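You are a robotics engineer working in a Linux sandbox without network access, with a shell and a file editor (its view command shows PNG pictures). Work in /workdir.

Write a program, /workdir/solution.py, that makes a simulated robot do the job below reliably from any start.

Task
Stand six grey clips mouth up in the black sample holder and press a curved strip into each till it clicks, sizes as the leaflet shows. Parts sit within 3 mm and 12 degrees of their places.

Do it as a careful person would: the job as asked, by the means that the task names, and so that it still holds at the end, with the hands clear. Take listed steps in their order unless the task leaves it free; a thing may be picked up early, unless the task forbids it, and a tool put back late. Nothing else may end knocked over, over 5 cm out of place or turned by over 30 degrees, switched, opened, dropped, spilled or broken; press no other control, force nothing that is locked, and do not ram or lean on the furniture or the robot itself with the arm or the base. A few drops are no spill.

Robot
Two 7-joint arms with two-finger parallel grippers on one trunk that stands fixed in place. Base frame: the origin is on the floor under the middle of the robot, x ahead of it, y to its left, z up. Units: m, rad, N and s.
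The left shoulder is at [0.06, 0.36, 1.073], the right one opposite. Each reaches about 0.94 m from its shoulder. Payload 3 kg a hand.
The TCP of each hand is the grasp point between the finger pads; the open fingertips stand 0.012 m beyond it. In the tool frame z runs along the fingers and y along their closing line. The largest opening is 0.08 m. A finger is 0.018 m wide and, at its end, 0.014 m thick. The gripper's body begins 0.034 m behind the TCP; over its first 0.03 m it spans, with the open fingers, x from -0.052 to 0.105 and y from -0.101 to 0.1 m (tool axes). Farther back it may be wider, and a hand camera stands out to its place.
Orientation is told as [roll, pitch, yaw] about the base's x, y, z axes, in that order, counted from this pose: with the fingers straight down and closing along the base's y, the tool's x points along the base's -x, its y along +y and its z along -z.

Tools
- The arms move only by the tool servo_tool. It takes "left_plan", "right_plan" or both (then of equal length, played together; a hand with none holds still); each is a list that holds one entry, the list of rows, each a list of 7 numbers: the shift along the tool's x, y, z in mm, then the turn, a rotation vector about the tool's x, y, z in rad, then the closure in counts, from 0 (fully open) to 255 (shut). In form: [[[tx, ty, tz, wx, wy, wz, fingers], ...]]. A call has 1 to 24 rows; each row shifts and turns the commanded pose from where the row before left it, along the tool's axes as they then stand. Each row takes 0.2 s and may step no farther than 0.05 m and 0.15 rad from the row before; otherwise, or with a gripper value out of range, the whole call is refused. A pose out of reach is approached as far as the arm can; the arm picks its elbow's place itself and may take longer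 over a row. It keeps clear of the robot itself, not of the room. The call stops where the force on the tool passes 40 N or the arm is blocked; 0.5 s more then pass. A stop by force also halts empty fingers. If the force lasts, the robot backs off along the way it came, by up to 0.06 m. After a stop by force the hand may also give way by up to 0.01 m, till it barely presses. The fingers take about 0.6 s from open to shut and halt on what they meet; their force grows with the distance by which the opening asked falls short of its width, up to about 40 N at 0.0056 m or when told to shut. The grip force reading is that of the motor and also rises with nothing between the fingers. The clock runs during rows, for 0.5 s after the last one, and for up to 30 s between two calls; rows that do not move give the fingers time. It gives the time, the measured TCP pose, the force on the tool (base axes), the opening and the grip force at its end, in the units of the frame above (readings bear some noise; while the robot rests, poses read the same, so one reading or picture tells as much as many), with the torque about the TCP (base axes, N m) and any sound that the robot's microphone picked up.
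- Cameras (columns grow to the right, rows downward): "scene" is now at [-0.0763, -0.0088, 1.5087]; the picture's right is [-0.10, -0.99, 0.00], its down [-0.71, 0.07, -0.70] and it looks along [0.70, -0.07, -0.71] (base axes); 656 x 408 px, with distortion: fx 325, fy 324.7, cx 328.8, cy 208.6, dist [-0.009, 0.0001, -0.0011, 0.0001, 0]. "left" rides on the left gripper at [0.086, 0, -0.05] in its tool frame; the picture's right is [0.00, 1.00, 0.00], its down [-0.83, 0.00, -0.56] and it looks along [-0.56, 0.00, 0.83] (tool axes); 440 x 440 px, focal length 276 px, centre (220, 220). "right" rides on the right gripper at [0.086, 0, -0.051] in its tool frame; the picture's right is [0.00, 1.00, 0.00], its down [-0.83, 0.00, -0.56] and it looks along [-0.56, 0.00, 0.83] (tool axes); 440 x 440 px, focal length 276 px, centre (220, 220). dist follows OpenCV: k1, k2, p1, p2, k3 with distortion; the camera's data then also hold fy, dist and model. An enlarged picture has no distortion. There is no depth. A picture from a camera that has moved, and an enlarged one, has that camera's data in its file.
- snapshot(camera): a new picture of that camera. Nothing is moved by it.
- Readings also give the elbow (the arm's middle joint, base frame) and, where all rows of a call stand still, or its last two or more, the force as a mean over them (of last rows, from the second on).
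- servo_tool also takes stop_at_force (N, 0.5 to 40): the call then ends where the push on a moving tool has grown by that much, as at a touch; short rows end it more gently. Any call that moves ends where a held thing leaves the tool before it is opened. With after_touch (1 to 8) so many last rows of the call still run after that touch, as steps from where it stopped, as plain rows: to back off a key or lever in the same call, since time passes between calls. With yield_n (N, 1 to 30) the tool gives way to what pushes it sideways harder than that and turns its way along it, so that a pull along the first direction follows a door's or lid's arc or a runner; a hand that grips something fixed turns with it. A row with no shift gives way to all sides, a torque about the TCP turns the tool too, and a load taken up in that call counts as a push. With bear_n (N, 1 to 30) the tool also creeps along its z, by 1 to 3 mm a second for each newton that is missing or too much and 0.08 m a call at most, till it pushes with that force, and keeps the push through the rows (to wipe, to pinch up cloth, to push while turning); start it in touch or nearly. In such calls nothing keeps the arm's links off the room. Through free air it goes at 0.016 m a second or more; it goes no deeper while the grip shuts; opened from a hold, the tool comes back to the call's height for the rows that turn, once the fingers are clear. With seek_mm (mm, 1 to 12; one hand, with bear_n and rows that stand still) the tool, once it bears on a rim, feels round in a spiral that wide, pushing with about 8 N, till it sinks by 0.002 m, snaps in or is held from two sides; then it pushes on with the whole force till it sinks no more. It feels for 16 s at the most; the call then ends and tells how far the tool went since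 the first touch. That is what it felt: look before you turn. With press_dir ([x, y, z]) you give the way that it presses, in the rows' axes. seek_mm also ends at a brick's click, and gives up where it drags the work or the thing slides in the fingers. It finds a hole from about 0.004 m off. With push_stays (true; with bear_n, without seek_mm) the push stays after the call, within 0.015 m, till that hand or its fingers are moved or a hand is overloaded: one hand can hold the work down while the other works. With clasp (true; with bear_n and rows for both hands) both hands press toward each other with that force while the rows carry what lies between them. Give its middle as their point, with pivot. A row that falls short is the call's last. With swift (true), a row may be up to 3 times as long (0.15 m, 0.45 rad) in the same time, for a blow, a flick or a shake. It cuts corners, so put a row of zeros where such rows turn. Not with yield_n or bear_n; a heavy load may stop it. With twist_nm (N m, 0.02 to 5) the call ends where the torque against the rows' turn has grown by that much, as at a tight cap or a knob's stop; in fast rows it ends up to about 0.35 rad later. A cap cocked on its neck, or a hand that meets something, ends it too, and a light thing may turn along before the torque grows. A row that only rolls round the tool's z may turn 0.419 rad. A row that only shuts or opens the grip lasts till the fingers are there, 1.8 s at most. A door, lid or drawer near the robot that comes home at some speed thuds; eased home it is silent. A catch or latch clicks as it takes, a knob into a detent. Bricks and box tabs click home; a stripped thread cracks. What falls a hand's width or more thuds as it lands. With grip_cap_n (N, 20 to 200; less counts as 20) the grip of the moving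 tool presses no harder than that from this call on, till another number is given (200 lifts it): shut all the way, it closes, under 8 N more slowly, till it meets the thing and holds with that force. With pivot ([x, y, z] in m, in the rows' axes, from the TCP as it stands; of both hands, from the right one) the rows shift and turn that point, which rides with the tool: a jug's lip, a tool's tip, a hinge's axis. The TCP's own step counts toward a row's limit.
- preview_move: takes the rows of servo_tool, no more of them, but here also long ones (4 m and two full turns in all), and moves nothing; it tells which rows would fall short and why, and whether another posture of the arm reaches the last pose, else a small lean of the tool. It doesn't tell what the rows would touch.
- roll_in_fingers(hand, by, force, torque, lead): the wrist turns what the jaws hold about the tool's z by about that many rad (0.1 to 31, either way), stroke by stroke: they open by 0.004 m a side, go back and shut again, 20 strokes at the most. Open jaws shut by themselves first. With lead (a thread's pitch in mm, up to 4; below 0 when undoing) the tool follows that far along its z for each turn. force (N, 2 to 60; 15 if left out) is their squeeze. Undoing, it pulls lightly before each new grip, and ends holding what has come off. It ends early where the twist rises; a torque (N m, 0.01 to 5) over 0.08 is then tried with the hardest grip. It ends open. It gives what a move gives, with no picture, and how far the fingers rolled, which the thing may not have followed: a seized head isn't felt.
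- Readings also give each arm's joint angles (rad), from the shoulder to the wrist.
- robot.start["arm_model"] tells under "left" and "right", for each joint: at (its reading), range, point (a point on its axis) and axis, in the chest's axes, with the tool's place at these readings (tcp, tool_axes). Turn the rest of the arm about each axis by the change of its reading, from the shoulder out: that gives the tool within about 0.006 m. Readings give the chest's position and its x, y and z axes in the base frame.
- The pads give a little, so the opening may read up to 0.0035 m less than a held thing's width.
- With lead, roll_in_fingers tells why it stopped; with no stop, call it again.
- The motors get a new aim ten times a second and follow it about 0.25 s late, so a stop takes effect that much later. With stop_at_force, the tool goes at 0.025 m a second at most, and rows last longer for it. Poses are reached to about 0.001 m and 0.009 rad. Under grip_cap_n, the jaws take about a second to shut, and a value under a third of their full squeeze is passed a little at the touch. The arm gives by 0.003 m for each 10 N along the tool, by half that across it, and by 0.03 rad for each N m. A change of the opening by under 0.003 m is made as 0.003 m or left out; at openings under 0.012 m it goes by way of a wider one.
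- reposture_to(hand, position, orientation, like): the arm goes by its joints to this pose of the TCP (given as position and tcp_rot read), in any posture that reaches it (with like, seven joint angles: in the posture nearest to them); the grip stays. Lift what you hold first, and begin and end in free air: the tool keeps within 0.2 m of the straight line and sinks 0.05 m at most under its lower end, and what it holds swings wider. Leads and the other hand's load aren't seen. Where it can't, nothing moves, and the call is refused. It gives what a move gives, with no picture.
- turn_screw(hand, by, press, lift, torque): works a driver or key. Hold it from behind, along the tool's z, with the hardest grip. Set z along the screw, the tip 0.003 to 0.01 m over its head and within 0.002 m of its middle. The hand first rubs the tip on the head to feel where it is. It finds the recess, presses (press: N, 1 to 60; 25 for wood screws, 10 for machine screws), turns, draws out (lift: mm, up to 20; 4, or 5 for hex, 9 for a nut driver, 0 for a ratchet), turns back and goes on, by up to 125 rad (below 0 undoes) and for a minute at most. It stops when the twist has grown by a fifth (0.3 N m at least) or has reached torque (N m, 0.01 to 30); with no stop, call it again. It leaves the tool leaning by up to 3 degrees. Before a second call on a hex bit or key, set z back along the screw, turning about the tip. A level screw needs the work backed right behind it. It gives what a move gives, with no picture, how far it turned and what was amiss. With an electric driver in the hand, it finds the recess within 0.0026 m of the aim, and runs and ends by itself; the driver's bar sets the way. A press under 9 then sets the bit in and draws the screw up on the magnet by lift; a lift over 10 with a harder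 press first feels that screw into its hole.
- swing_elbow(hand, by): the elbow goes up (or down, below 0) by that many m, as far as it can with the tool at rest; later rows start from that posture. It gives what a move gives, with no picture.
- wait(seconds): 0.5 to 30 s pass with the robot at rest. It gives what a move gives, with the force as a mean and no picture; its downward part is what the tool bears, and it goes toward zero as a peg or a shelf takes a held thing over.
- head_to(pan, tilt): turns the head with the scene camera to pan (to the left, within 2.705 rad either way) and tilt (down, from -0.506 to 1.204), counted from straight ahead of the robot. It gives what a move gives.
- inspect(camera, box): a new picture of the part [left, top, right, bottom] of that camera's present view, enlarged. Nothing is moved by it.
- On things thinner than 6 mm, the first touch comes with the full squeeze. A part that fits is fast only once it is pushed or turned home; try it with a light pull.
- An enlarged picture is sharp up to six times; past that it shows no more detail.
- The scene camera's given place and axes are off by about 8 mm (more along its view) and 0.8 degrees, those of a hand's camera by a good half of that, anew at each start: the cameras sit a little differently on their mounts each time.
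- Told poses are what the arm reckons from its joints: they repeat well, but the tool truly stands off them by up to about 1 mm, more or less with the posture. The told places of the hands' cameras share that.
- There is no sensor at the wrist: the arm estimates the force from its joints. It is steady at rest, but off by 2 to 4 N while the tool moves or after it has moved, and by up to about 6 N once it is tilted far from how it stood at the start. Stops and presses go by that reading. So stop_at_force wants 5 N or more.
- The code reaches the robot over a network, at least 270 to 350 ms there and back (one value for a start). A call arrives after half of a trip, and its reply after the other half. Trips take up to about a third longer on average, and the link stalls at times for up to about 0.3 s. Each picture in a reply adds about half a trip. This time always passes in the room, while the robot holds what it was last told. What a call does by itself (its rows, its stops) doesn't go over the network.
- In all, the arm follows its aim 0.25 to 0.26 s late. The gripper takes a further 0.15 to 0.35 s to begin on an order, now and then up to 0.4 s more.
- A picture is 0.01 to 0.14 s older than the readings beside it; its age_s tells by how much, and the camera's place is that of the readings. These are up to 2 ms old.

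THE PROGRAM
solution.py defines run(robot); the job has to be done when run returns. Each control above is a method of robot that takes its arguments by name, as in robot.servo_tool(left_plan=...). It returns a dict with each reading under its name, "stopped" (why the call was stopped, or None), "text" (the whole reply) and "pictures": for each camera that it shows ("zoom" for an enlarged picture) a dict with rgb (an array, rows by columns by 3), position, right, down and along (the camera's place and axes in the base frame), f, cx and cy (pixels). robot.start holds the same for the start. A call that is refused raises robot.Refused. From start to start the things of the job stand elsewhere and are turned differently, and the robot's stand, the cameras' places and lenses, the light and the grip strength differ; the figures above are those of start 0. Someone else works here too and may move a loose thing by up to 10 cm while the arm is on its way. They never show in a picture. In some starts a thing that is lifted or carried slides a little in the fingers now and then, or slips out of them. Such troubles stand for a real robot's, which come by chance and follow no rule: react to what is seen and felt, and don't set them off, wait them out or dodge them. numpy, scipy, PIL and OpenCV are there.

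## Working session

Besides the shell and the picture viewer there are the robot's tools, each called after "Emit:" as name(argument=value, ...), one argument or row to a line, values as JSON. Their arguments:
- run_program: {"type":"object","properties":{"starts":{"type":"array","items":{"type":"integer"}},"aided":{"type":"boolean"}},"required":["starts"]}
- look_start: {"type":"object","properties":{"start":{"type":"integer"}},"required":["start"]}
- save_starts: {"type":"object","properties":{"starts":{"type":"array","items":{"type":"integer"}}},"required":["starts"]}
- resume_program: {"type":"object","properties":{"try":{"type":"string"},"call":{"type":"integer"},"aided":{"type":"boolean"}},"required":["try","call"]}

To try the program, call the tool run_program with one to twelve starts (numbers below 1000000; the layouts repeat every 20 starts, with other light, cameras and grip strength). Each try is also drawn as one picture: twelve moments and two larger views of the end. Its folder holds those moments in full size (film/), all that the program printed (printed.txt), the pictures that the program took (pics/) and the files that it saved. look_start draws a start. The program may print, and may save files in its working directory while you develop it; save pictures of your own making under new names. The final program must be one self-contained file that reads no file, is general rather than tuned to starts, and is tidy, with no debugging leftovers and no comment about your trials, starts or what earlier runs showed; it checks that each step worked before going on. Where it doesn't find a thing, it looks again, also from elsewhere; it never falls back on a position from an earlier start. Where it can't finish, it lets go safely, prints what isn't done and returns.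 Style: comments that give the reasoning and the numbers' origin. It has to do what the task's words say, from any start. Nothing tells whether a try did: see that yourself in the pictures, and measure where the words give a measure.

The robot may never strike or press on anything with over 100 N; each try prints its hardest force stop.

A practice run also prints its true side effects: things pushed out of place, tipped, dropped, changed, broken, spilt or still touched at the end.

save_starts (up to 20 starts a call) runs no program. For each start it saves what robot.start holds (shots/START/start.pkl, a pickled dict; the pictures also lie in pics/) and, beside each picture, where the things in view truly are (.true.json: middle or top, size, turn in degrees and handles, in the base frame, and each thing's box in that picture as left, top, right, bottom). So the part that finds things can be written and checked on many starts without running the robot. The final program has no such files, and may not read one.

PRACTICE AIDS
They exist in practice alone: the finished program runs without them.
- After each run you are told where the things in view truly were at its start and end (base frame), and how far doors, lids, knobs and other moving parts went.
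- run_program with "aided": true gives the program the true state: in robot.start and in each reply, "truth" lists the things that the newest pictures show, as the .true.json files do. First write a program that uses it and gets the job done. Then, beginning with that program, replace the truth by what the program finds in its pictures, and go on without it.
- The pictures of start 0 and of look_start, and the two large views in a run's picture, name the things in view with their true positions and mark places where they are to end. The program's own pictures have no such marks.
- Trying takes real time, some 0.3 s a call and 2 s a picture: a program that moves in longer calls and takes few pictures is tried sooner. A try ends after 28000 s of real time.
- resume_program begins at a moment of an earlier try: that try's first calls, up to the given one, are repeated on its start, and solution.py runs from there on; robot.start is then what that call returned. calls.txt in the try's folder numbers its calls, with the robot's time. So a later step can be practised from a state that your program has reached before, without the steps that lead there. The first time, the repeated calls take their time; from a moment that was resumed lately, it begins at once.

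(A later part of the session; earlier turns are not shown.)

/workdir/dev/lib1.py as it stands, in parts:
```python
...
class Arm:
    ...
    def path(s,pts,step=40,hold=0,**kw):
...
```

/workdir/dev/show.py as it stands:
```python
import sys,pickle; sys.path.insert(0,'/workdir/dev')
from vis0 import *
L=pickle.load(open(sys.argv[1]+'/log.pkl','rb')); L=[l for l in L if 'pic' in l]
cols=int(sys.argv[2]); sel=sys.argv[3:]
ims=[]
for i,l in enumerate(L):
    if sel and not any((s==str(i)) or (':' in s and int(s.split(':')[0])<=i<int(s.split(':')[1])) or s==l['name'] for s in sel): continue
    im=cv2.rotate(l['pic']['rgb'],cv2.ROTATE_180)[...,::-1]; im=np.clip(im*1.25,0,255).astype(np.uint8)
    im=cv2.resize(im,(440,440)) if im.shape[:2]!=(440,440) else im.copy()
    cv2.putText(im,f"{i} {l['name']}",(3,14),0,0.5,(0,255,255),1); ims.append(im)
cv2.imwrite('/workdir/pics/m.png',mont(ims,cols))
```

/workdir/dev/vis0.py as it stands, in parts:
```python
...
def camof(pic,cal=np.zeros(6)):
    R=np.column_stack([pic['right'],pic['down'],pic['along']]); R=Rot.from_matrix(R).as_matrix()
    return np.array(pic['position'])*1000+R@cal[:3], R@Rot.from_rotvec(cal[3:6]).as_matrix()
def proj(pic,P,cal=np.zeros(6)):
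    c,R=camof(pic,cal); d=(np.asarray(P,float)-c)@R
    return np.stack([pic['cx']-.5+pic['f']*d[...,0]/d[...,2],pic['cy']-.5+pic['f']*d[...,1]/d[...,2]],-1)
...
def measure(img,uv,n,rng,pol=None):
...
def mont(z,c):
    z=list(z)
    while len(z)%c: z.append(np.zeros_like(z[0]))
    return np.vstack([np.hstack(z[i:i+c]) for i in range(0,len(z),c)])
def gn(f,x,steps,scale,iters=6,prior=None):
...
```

View /workdir/start0/pics/000_scene.png

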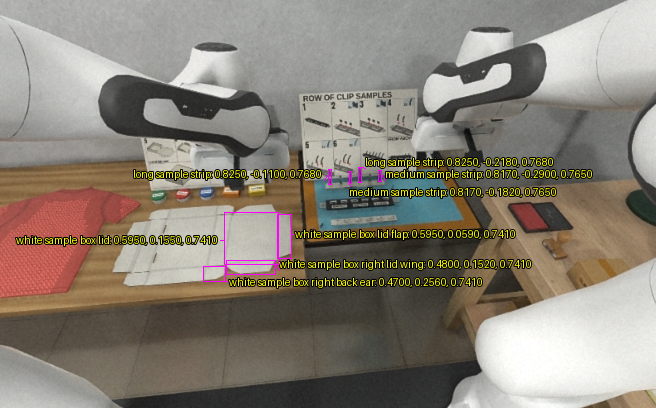

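```bash
cd /workdir; python3 dev/show.py runs/011_start0 4; cat runs/011_start0/out.txt; cat shots/0/pics/000_right.true.json | head -c 3000; ls shots/0 shots/0/pics; cat dev/m2.py
```

```text
shut 32.9 [614.6 -60.3 759.6] [55.1  0.2  0.1] 13.6 40.3 [-0.2  0.2  0.9] None []
lift 34.2 [614.5 -60.7 789.9] [55.1  0.2  0.1] 13.6 39.9 [ 0.8  1.7 -2.3] None []
carry 37.2 [ 709.9 -108.4  790.3] [ 0.1  0.  -0.3] 13.6 40.3 [-0.7  0.5 -1.6] None []
over 38.4 [ 709.3 -108.6  776.6] [ 0.2  0.  -0.3] 13.6 39.7 [0.4 1.8 0.9] None []
down 41.0 [ 710.  -109.3  772.7] [ 0.2  0.  -0.3] 13.6 39.9 [ 0.  -1.1 -1.6] stopped in row 6 (right hand): the force on the tool changed by as much as was asked; the commanded pose now lies on the row's line, as far along as the tool got []
open 43.1 [ 710.  -108.8  772.6] [ 0.2  0.  -0.3] 21.7 0.1 [ 1.2 -0.4 -1.3] None []
shut 51.0 [599.1 -28.3 760. ] [66.7  0.   0.1] 13.6 40.2 [ 0.4  1.3 -1.5] None []
lift 52.3 [600.  -28.3 790.9] [66.7  0.   0.1] 13.6 40.1 [ 0.8  0.6 -1.3] None []
carry 55.5 [ 709.7 -143.6  789.9] [ 0.1 -0.1  0.3] 13.6 40.0 [0.8 1.1 0.2] None []
over 56.8 [ 709.8 -144.1  775.9] [-0.4 -0.1  0.3] 13.299999999999999 39.5 [0.8 0.3 0.6] None []
down 59.5 [ 710.3 -144.1  773.7] [-0.3  0.   0.3] 13.6 39.7 [0.  2.  0.2] stopped in row 5 (right hand): the force on the tool changed by as much as was asked; the commanded pose now lies on the row's line, as far along as the tool got []
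open 61.6 [ 709.5 -144.1  773.7] [-0.4  0.   0.3] 22.4 0.0 [0.7 1.4 1.1] None []
shut 71.3 [ 807.5 -145.8  773.5] [ 0.2  3.2 -0.2] 6.6 39.9 [-0.3  0.5  0.1] None []
lift 72.8 [ 808.  -144.9  803.3] [ 0.2  3.3 -0.1] 6.6 39.6 [ 1.2  0.6 -0.4] None []
over 76.2 [ 711.6 -108.7  793.6] [ 0.1  0.2 -0.2] 6.6 40.2 [ 0.8 -0.1 -0.2] None []
{"time_s": 0.0, "things": [{"name": "upright grey clip", "centre": [0.615, -0.061, 0.747], "size": [0.014, 0.004, 0.014], "yaw": -35.0, "tilt": 0, "foot_top_z": [0.74, 0.754], "box": [429, 176, 440, 189]}, {"name": "upright grey clip", "centre": [0.778, -0.183, 0.747], "size": [0.014, 0.004, 0.014], "yaw": 175.0, "tilt": 0, "foot_top_z": [0.74, 0.754], "box": [323, 261, 330, 273]}, {"name": "upright grey clip", "centre": [0.77, -0.33, 0.747], "size": [0.014, 0.004, 0.014], "yaw": 154.0, "tilt": 0, "foot_top_z": [0.74, 0.754], "box": [239, 257, 246, 269]}, {"name": "upright grey clip", "centre": [0.723, -0.235, 0.755], "size": [0.014, 0.004, 0.014], "yaw": 146.0, "tilt": 0, "foot_top_z": [0.748, 0.762], "box": [298, 239, 308, 251]}, {"name": "upright grey clip", "centre": [0.599, -0.03, 0.747], "size": [0.014, 0.004, 0.014], "yaw": -23.0, "tilt": 0, "foot_top_z": [0.74, 0.754]}, {"name": "upright grey clip", "centre": [0.577, -0.065, 0.747], "size": [0.014, 0.004, 0.014], "yaw": 138.0, "tilt": 0, "foot_top_z": [0.74, 0.754]}, {"name": "short sample strip", "centre": [0.812, -0.254, 0.762], "size": [0.007, 0.014, 0.033], "yaw": -90.0, "tilt": 3, "foot_top_z": [0.745, 0.779], "box": [282, 280, 288, 297]}, {"name": "short sample strip", "centre": [0.812, -0.146, 0.762], "size": [0.007, 0.014, 0.033], "yaw": -90.0, "tilt": 3, "foot_top_z": [0.745, 0.779], "box": [342, 280, 350, 297]}, {"name": "medium sample strip", "centre": [0.817, -0.29, 0.765],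 "size": [0.007, 0.024, 0.04], "yaw": -90.0, "tilt": 3, "foot_top_z": [0.745, 0.786], "box": [262, 280, 267, 304]}, {"name": "medium sample strip", "centre": [0.817, -0.182, 0.765], "size": [0.007, 0.024, 0.04], "yaw": -90.0, "tilt": 3, "foot_top_z": [0.745, 0.786], "box": [322, 280, 330, 304]}, {"name": "long sample strip", "centre": [0.825, -0.11, 0.768], "size": [0.007, 0.039, 0.047], "yaw": -90.0, "tilt": 3, "foot_top_z": [0.744, 0.793], "box": [363, 280, 372, 312]}, {"name": "long sample strip", "centre": [0.825, -0.218, 0.768], "size": [0.007, 0.039, 0.047], "yaw": -90.0, "tilt": 3, "foot_top_z": [0.744, 0.793], "box": [302, 280, 310, 312]}, {"name": "white sample box right lid wing", "centre": [0.48, 0.152, 0.741], "handles": [[0.466, 0.141, 0.741]], "moves": "turns", "axis": [0.0, 1.0, 0.0], "pivot": [0.498, 0.155, 0.741], "now": 0.0, "shut_open": [90.0, 0.0]}, {"name": "white sample box lid", "centre": [0.595, 0.155, 0.741], "moves": "turns", "axis": [-1.0, 0.0, 0.0], "pivot": [0.595, 0.232, 0.741], "now": 0.0, "shut_open": [90.0, 0.0]}, {"name": "white sample box lid flap", "centre": [0.595, 0.059, 0.741], "handles": [[0.595, 0.047, 0.741]], "moves": "turns", "axis": [-1.0, 0.0, 0.0], "pivot": [0.595, 0.079, 0.741], "now": 0.0, "shut_open": [90.0, 0.0]}, {"name": "white sample box right back ear", "centre": [0.47, 0.256, 0.741], "handles": [[0.474, 0.236, 0.741]], "moves": "turns", "axis": [-1.0, 0.0, 0.0], "pivot": [0.469, 0.283, 0.741], "now": 0.0, "shut_open": [90.0, 0.0]}]}shots/0:
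pics
start.pkl

shots/0/pics:
000_left.json
000_left.png
000_left.true.json
000_right.json
000_right.png
000_right.true.json
000_scene.json
000_scene.png
000_scene.true.json
import sys; sys.path.insert(0,'dev')
from vis0 import *
np.set_printoptions(suppress=True,linewidth=200)
L=pickle.load(open('runs/008_start0/log.pkl','rb'))
H=[l['pic'] for l in L if l['name']=='H']; H3=[l['pic'] for l in L if l['name']=='H3']; H6=[l['pic'] for l in L if l['name']=='H6']
def rect(cx,cy,hx,hy,z,n=(4,12)):
    P=[];T=[];N=[]
    for s in (-1,1):
        for u in np.linspace(-.9,.9,n[1]): P.append([cx+s*hx,cy+u*hy,z]);T.append([0,1,0]);N.append([s,0,0])
        for u in np.linspace(-.85,.85,n[0]): P.append([cx+u*hx,cy+s*hy,z]);T.append([1,0,0]);N.append([0,s,0])
    return np.array(P),np.array(T,float),np.array(N,float)
def model(d):
    lx,lhx,lhy,shx,shy,sh,pitch=d
    parts=[rect(lx,k*2*pitch,lhx,lhy,0,(6,24)) for k in(-1,0,1)]+[rect(0,(k-2.5)*pitch,shx,shy,sh,(2,10)) for k in range(6)]
    return [np.vstack(x) for x in zip(*parts)]
def world(h,P): return P@Rot.from_euler('z',h[3]).as_matrix().T+h[:3]
d=np.array([-17.,6.25,25.5,6.2,11.3,6,36]); h=np.array([713.,-200,748,0]); cal=np.zeros(6)
def obs(pic,cal,h,d,rng):
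    P,T,N=model(d); uv=proj(pic,world(h,P),cal)
    t=proj(pic,world(h,P+.1*T),cal)-uv; t/=np.linalg.norm(t,axis=1)[:,None]
    n=np.stack([-t[:,1],t[:,0]],-1); n*=np.sign(((proj(pic,world(h,P+.1*N),cal)-uv)*n).sum(1))[:,None]
    ok=((uv>8)&(uv<432)).all(1); idx=np.where(ok)[0]
    off,m=measure(pic['rgb'].astype(np.float32),uv[idx],n[idx],rng,-np.ones(len(idx)))
    k=m>12
    return idx[k],(uv[idx]+off[:,None]*n[idx])[k],n[idx][k],m[k]
C=[]
for p in H:
    o=ortho(p,670,750,-340,-60,748,0.2).min(-1)
    m=(o>90).astype(np.uint8)
    for c in cv2.findContours(m,cv2.RETR_EXTERNAL,cv2.CHAIN_APPROX_NONE)[0]:
        (u,v),(w,hh),a=cv2.minAreaRect(c)
        if 49<max(w,hh)*.2<56 and 11<min(w,hh)*.2<15:
            b=cv2.boxPoints(((u,v),(w,hh),a)); W=np.c_[750-b[:,1]*.2,-60-b[:,0]*.2,np.full(4,748)]
            k=round((W[:,1].mean()+200)/72); s=np.sign(W-W.mean(0))
            C.append((p,proj(p,W),k,s))
print(len(C))
def f(x):
    lx,lhx,lhy,shx,shy,sh,pitch=x[10:]
    return np.concatenate([(proj(p,world(x[6:10],s*[lhx,lhy,0]+[lx,2*pitch*k,0]),x[:6])-uv).ravel() for p,uv,k,s in C])
st=np.r_[[.01]*3,[1e-4]*3,[.01]*3,1e-4,[.01]*7]
s1=st.copy(); s1[[10,13,14,15]]=0
x,r=gn(f,np.r_[cal,h,d],s1,0.3); print(np.round(x,4),np.median(abs(r)))
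for it,(pics,rng) in enumerate(((H,3),(H,2),(H+H3,3),(H+H3,2),(H3,2))):
    O=[obs(p,x[:6],x[6:10],x[10:],rng) for p in pics]
    def f(x):
        P=world(x[6:10],model(x[10:])[0])
        return np.concatenate([((proj(p,P[i],x[:6])-q)*n).sum(1)/p['f']*130 for p,(i,q,n,m) in zip(pics,O)])
    x,r=gn(f,x,st,0.1); print(np.round(x,4),np.median(abs(r)))
k=0
for p,o in zip(pics,O):
    rr=r[k:k+len(o[0])]; k+=len(rr); n=o[2]
    print(len(rr),np.round(np.linalg.lstsq(n,np.clip(rr,-.5,.5),rcond=None)[0],3),np.round(np.median(abs(rr)),3))
np.save('dev/x0.npy',x)
ims=[]
for p in H3[:8]:
    im=cv2.resize(p['rgb'][...,::-1],None,fx=1,fy=1)
    for u in proj(p,world(x[6:10],model(x[10:])[0]),x[:6]): cv2.circle(im,tuple(np.round(u).astype(int)),1,(0,0,255),-1)
    ims.append(im)
cv2.imwrite('pics/m.png',mont(ims[:6],3))
```

View /workdir/pics/m.png

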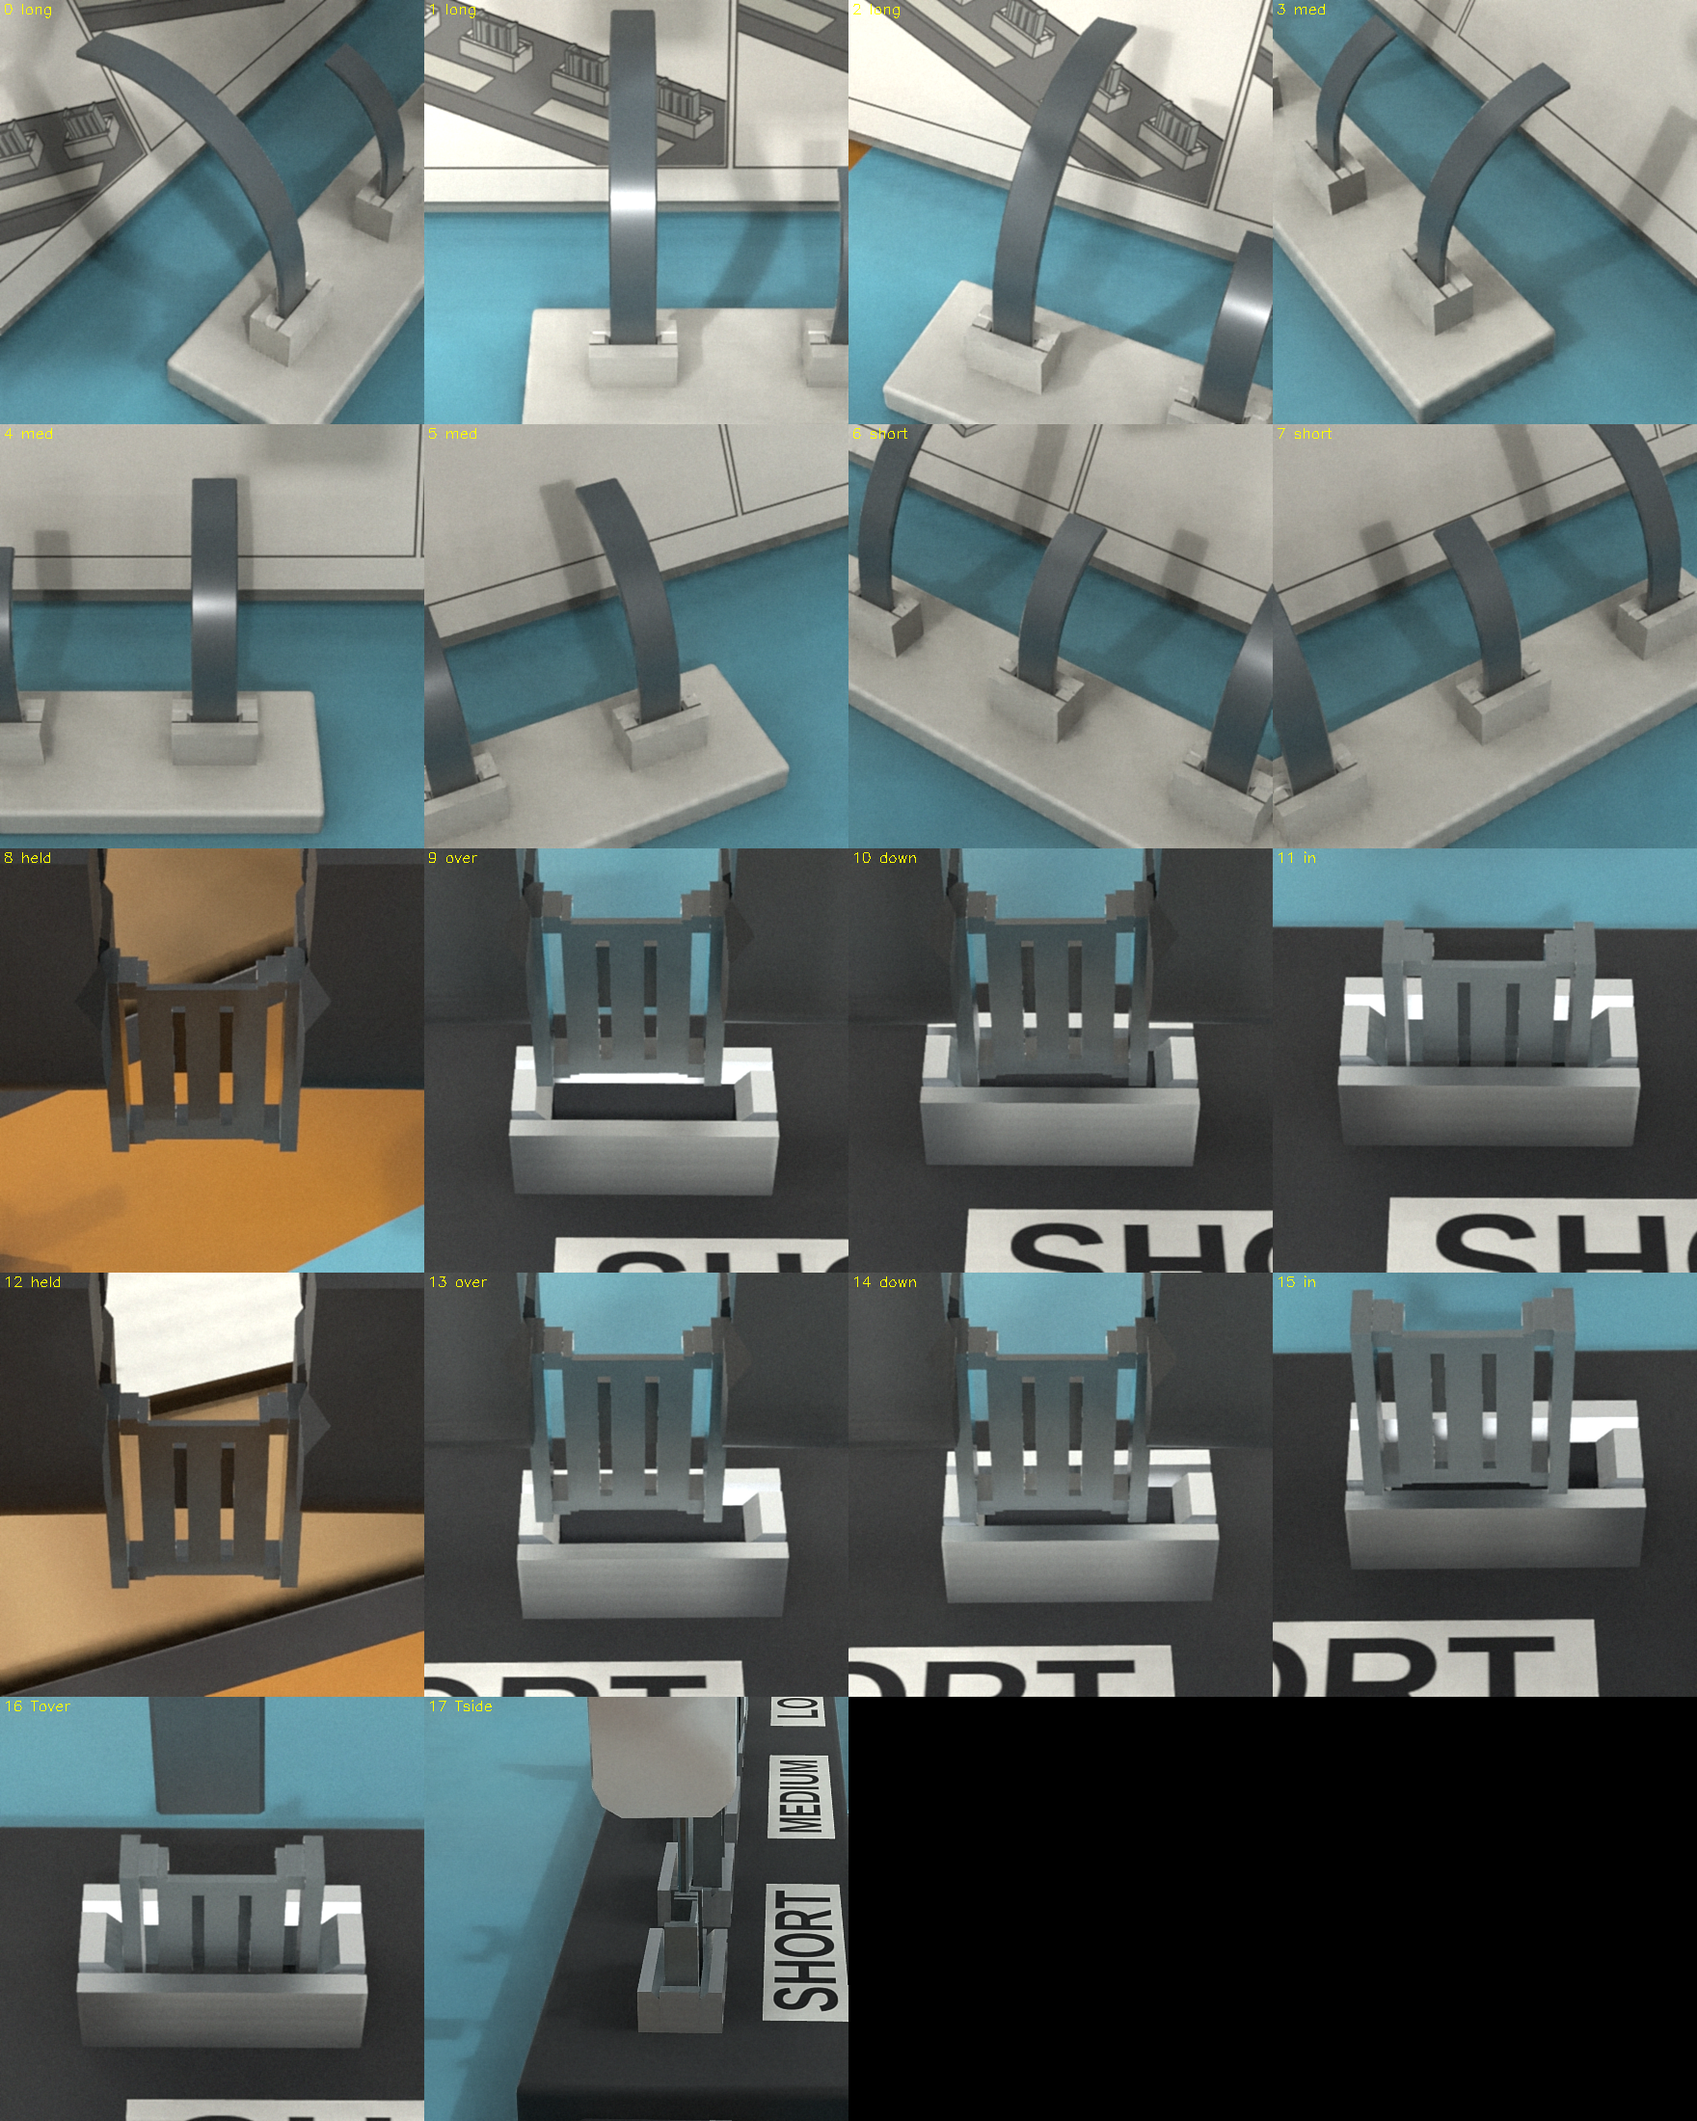

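```bash
cd /workdir; cat > dev/t1.py <<'E'
import json,glob
for s in range(20):
    T={}
    for f in glob.glob(f'shots/{s}/pics/*.true.json'):
        for t in json.load(open(f))['things']:
            T[(t['name'],tuple(t['centre']))]=t
    L=[t for t in T.values() if t['name']=='long sample strip']
    ox=round(L[0]['centre'][0]*1000-825) if L else None
    ys=sorted(round(t['centre'][1]*1000) for t in L)
    oy=ys[-1]+110 if len(ys)==2 else None
    print(s,ox,oy,end=': ')
    for t in T.values():
        if 'clip' in t['name']:
            c=t['centre']; print(f"({c[0]*1000-ox:.0f},{c[1]*1000-(oy or 0):.0f},{c[2]*1000:.0f} y{t['yaw']:.0f} t{t['tilt']})",end=' ')
    print()
E
python3 dev/t1.py; ls pics | head -50
```

```text
0 0 0: (615,-61,747 y-35 t0) (778,-183,747 y175 t0) (770,-330,747 y154 t0) (723,-235,755 y146 t0) (599,-30,747 y-23 t0) (577,-65,747 y138 t0) 
1 -100 100: (708,-406,747 y47 t0) (782,-233,747 y25 t0) (581,-299,747 y143 t0) (767,-352,747 y-56 t0) (780,-54,747 y-153 t0) (648,-211,747 y-151 t0) 
2 -50 50: (629,-31,747 y180 t0) (625,-367,747 y-142 t0) (761,-421,747 y24 t0) (741,-107,742 y-90 t90) (741,-189,742 y74 t90) (764,-210,747 y38 t0) 
3 0 100: (760,-211,747 y128 t0) (742,-70,747 y104 t0) (588,-242,747 y-149 t0) (637,-57,747 y-107 t0) (664,-352,747 y-57 t0) (800,-340,747 y100 t0) 
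4 -100 100: (569,-45,747 y71 t0) (757,-92,747 y92 t0) (568,-244,747 y-61 t0) (694,-422,747 y-75 t0) (755,-359,747 y-169 t0) (723,-78,748 y27 t74) 
5 -150 100: (770,-187,747 y-73 t0) (725,-257,755 y78 t0) (754,-39,747 y-5 t0) (725,-204,755 y147 t0) (792,-413,747 y100 t0) (578,-91,747 y79 t0) 
6 -150 50: (734,-409,747 y78 t0) (739,-239,742 y-104 t90) (765,-163,747 y-50 t0) (758,-326,747 y-39 t0) (578,-252,747 y-51 t0) (656,-249,747 y69 t0) 
7 -100 0: (753,-100,747 y-78 t0) (710,-17,747 y109 t0) (650,-56,747 y74 t0) (744,-361,747 y-179 t0) (765,-173,747 y-155 t0) (755,-265,747 y34 t0) 
8 -150 100: (691,-385,747 y-68 t0) (749,-201,747 y-76 t0) (720,-95,755 y178 t0) (793,-330,747 y-172 t0) (656,-394,747 y-69 t0) (712,-233,755 y169 t0) 
9 -50 50: (774,-73,747 y-109 t0) (735,-199,747 y108 t0) (730,-17,747 y53 t0) (599,-281,742 y99 t90) (662,-241,747 y-165 t0) (779,-259,747 y-161 t0) 
10 -100 100: (667,-88,747 y9 t0) (576,-45,747 y-165 t0) (771,-63,747 y142 t0) (681,-33,747 y-158 t0) (741,-280,747 y-16 t0) (758,-137,747 y61 t0) 
11 -100 100: (760,-60,747 y-18 t0) (664,-53,747 y-14 t0) (739,-383,747 y161 t0) (594,-261,747 y174 t0) (590,-71,747 y-64 t0) (586,-118,747 y-61 t0) 
12 -150 100: (676,-53,747 y32 t0) (766,-136,747 y-66 t0) (766,-244,747 y-55 t0) (697,-213,755 y-102 t0) (752,-370,747 y31 t0) 
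13 -100 100: (746,-265,747 y-142 t0) (712,-406,747 y-36 t0) (816,-67,747 y-176 t0) (783,-75,747 y-163 t0) (656,-167,747 y-89 t0) 
14 -50 100: (650,-205,742 y87 t90) (626,-45,747 y-13 t0) (602,-408,747 y49 t0) (583,-191,747 y17 t0) (760,-16,747 y-95 t0) (651,-339,747 y132 t0) 
15 -50 50: (729,-73,744 y-163 t86) (701,-236,755 y-44 t0) (627,-47,747 y-40 t0) (676,-462,747 y-180 t0) (664,-325,747 y-41 t0) (775,-58,747 y-157 t0) 
16 -150 100: (757,-224,747 y106 t0) (667,-186,747 y165 t0) (772,-109,747 y-110 t0) (777,-36,747 y-161 t0) (709,-94,755 y169 t0) (624,-41,747 y92 t0) 
17 0 0: (765,-247,747 y-64 t0) (652,-30,747 y157 t0) (653,-316,747 y74 t0) (699,-18,747 y56 t0) (762,-282,747 y-6 t0) (766,-104,747 y152 t0) 
18 -150 100: (725,-114,755 y-55 t0) (740,-233,742 y104 t90) (767,-353,747 y114 t0) (648,-299,747 y-68 t0) (613,-374,747 y5 t0) (692,-104,755 y29 t0) 
19 -100 100: (712,-324,750 y-42 t91) (722,-423,747 y-67 t0) (751,-110,747 y-139 t0) (677,-32,747 y28 t0) (670,-310,742 y94 t90) (625,-351,747 y-60 t0) 
m.png
m2.png
scenes0.png
scenes12.png
scenes18.png
scenes6.png
```

```bash
cd /workdir; cat > dev/m8.py <<'E'
import sys; sys.path.insert(0,'dev')
from vis0 import *
np.set_printoptions(suppress=True,linewidth=200,precision=3)
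L=pickle.load(open('runs/011_start0/log.pkl','rb')); cal=np.load('runs/009_start0/x.npy')[:6]
def lin(p): return ((p['rgb'].astype(np.float32)/255)**2.4)
def curve(v,s):
    x,y,lean,Ls,R,Lt=v[:6]
    # s in 0..1 of total length Lt
    l=s*Lt; a=np.maximum(l-Ls,0)/R
    X=R*(1-np.cos(a)); Z=np.minimum(l,Ls)+R*np.sin(a)
    c,sn=np.cos(lean),np.sin(lean)
    P=np.c_[x+X*c+Z*sn,np.full_like(X,y),744.5+Z*c-X*sn]
    N=np.c_[-np.cos(a+lean),0*a,np.sin(a+lean)]
    return P,N
def model(v,eye):
    w,t=v[6:8]
    s=np.linspace(.2,.99,60); P,N=curve(v,s); out=[]
    for sd in (-1,1):
        near=(eye[1]-v[1])*sd>0
        out.append(P+[0,sd*w/2,0]+N*t/2*(-1 if near else 1))
    P,N=curve(v,np.ones(12)); out.append(P+N*t/2+np.outer(np.linspace(-.8,.8,12),[0,w/2,0]))
    return out
ims=[]
for name,v in (('long',[805,-110,.052,14,33,70,7,1.1]),('med',[805,-290,.052,14,26,52,7,1.1]),('short',[805,-254,.052,14,20,38,7,1.1])):
    V=[l['pic'] for l in L if l['name']==name]; v=np.array(v,float)
    for rng in (30,20,12,6,4,3,3):
        O=[]
        for p in V:
            img=p['rgb'].astype(np.float32); eye=camof(p,cal)[0]; q=[];nn=[]
            for P in model(v,eye):
                uv=proj(p,P,cal); t=np.gradient(uv,axis=0); t/=np.linalg.norm(t,axis=1)[:,None]; n=np.c_[-t[:,1],t[:,0]]
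                cen=proj(p,curve(v,np.linspace(.2,.99,60) if len(P)==60 else np.full(12,.95))[0],cal)
                n*=np.sign(((uv-cen)*n).sum(1))[:,None]
                off,m=measure(img[...,1:],uv,n,rng,np.ones(len(uv)))
                q.append(np.c_[uv+off[:,None]*n,m]); nn.append(n)
            O.append((np.vstack(q),np.vstack(nn),eye))
        def f(v): return np.concatenate([(((proj(p,np.vstack(model(v,eye)),cal)-q[:,:2])*n).sum(1))[q[:,2]>5] for p,(q,n,eye) in zip(V,O)])
        v,r=gn(f,v,[.01,.01,0,.01,.01,.01,.01,0],0.5)
    P,N=curve(v,np.linspace(0,1,100))
    print(name,v,np.median(abs(r)),np.degrees((v[5]-v[3])/v[4]),P.min(0),P.max(0))
    for p in V:
        im=p['rgb'][...,::-1].copy()
        for u in proj(p,np.vstack(model(v,camof(p,cal)[0])),cal): cv2.circle(im,tuple(np.round(u).astype(int)),1,(0,0,255),-1)
        ims.append(cv2.rotate(im,cv2.ROTATE_180))
cv2.imwrite('pics/m.png',mont(ims,4))
E
python3 dev/m8.py
```

```text
long [ 804.754 -109.126    0.052   13.617   33.758   72.445    7.18     1.1  ] 0.5373173366473087 99.84499817425568 [ 804.754 -109.126  744.5  ] [ 846.668 -109.126  790.101]
med [ 804.75  -288.848    0.052   13.771   27.596   52.047    6.94     1.1  ] 0.31952161908971516 79.47011058187647 [ 804.75  -288.848  744.5  ] [ 829.398 -288.848  784.175]
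short [ 805.08  -253.038    0.052   13.143   22.649   39.494    7.086    1.1  ] 0.1716819052485007 66.66213849514155 [ 805.08  -253.038  744.5  ] [ 820.502 -253.038  777.682]
```

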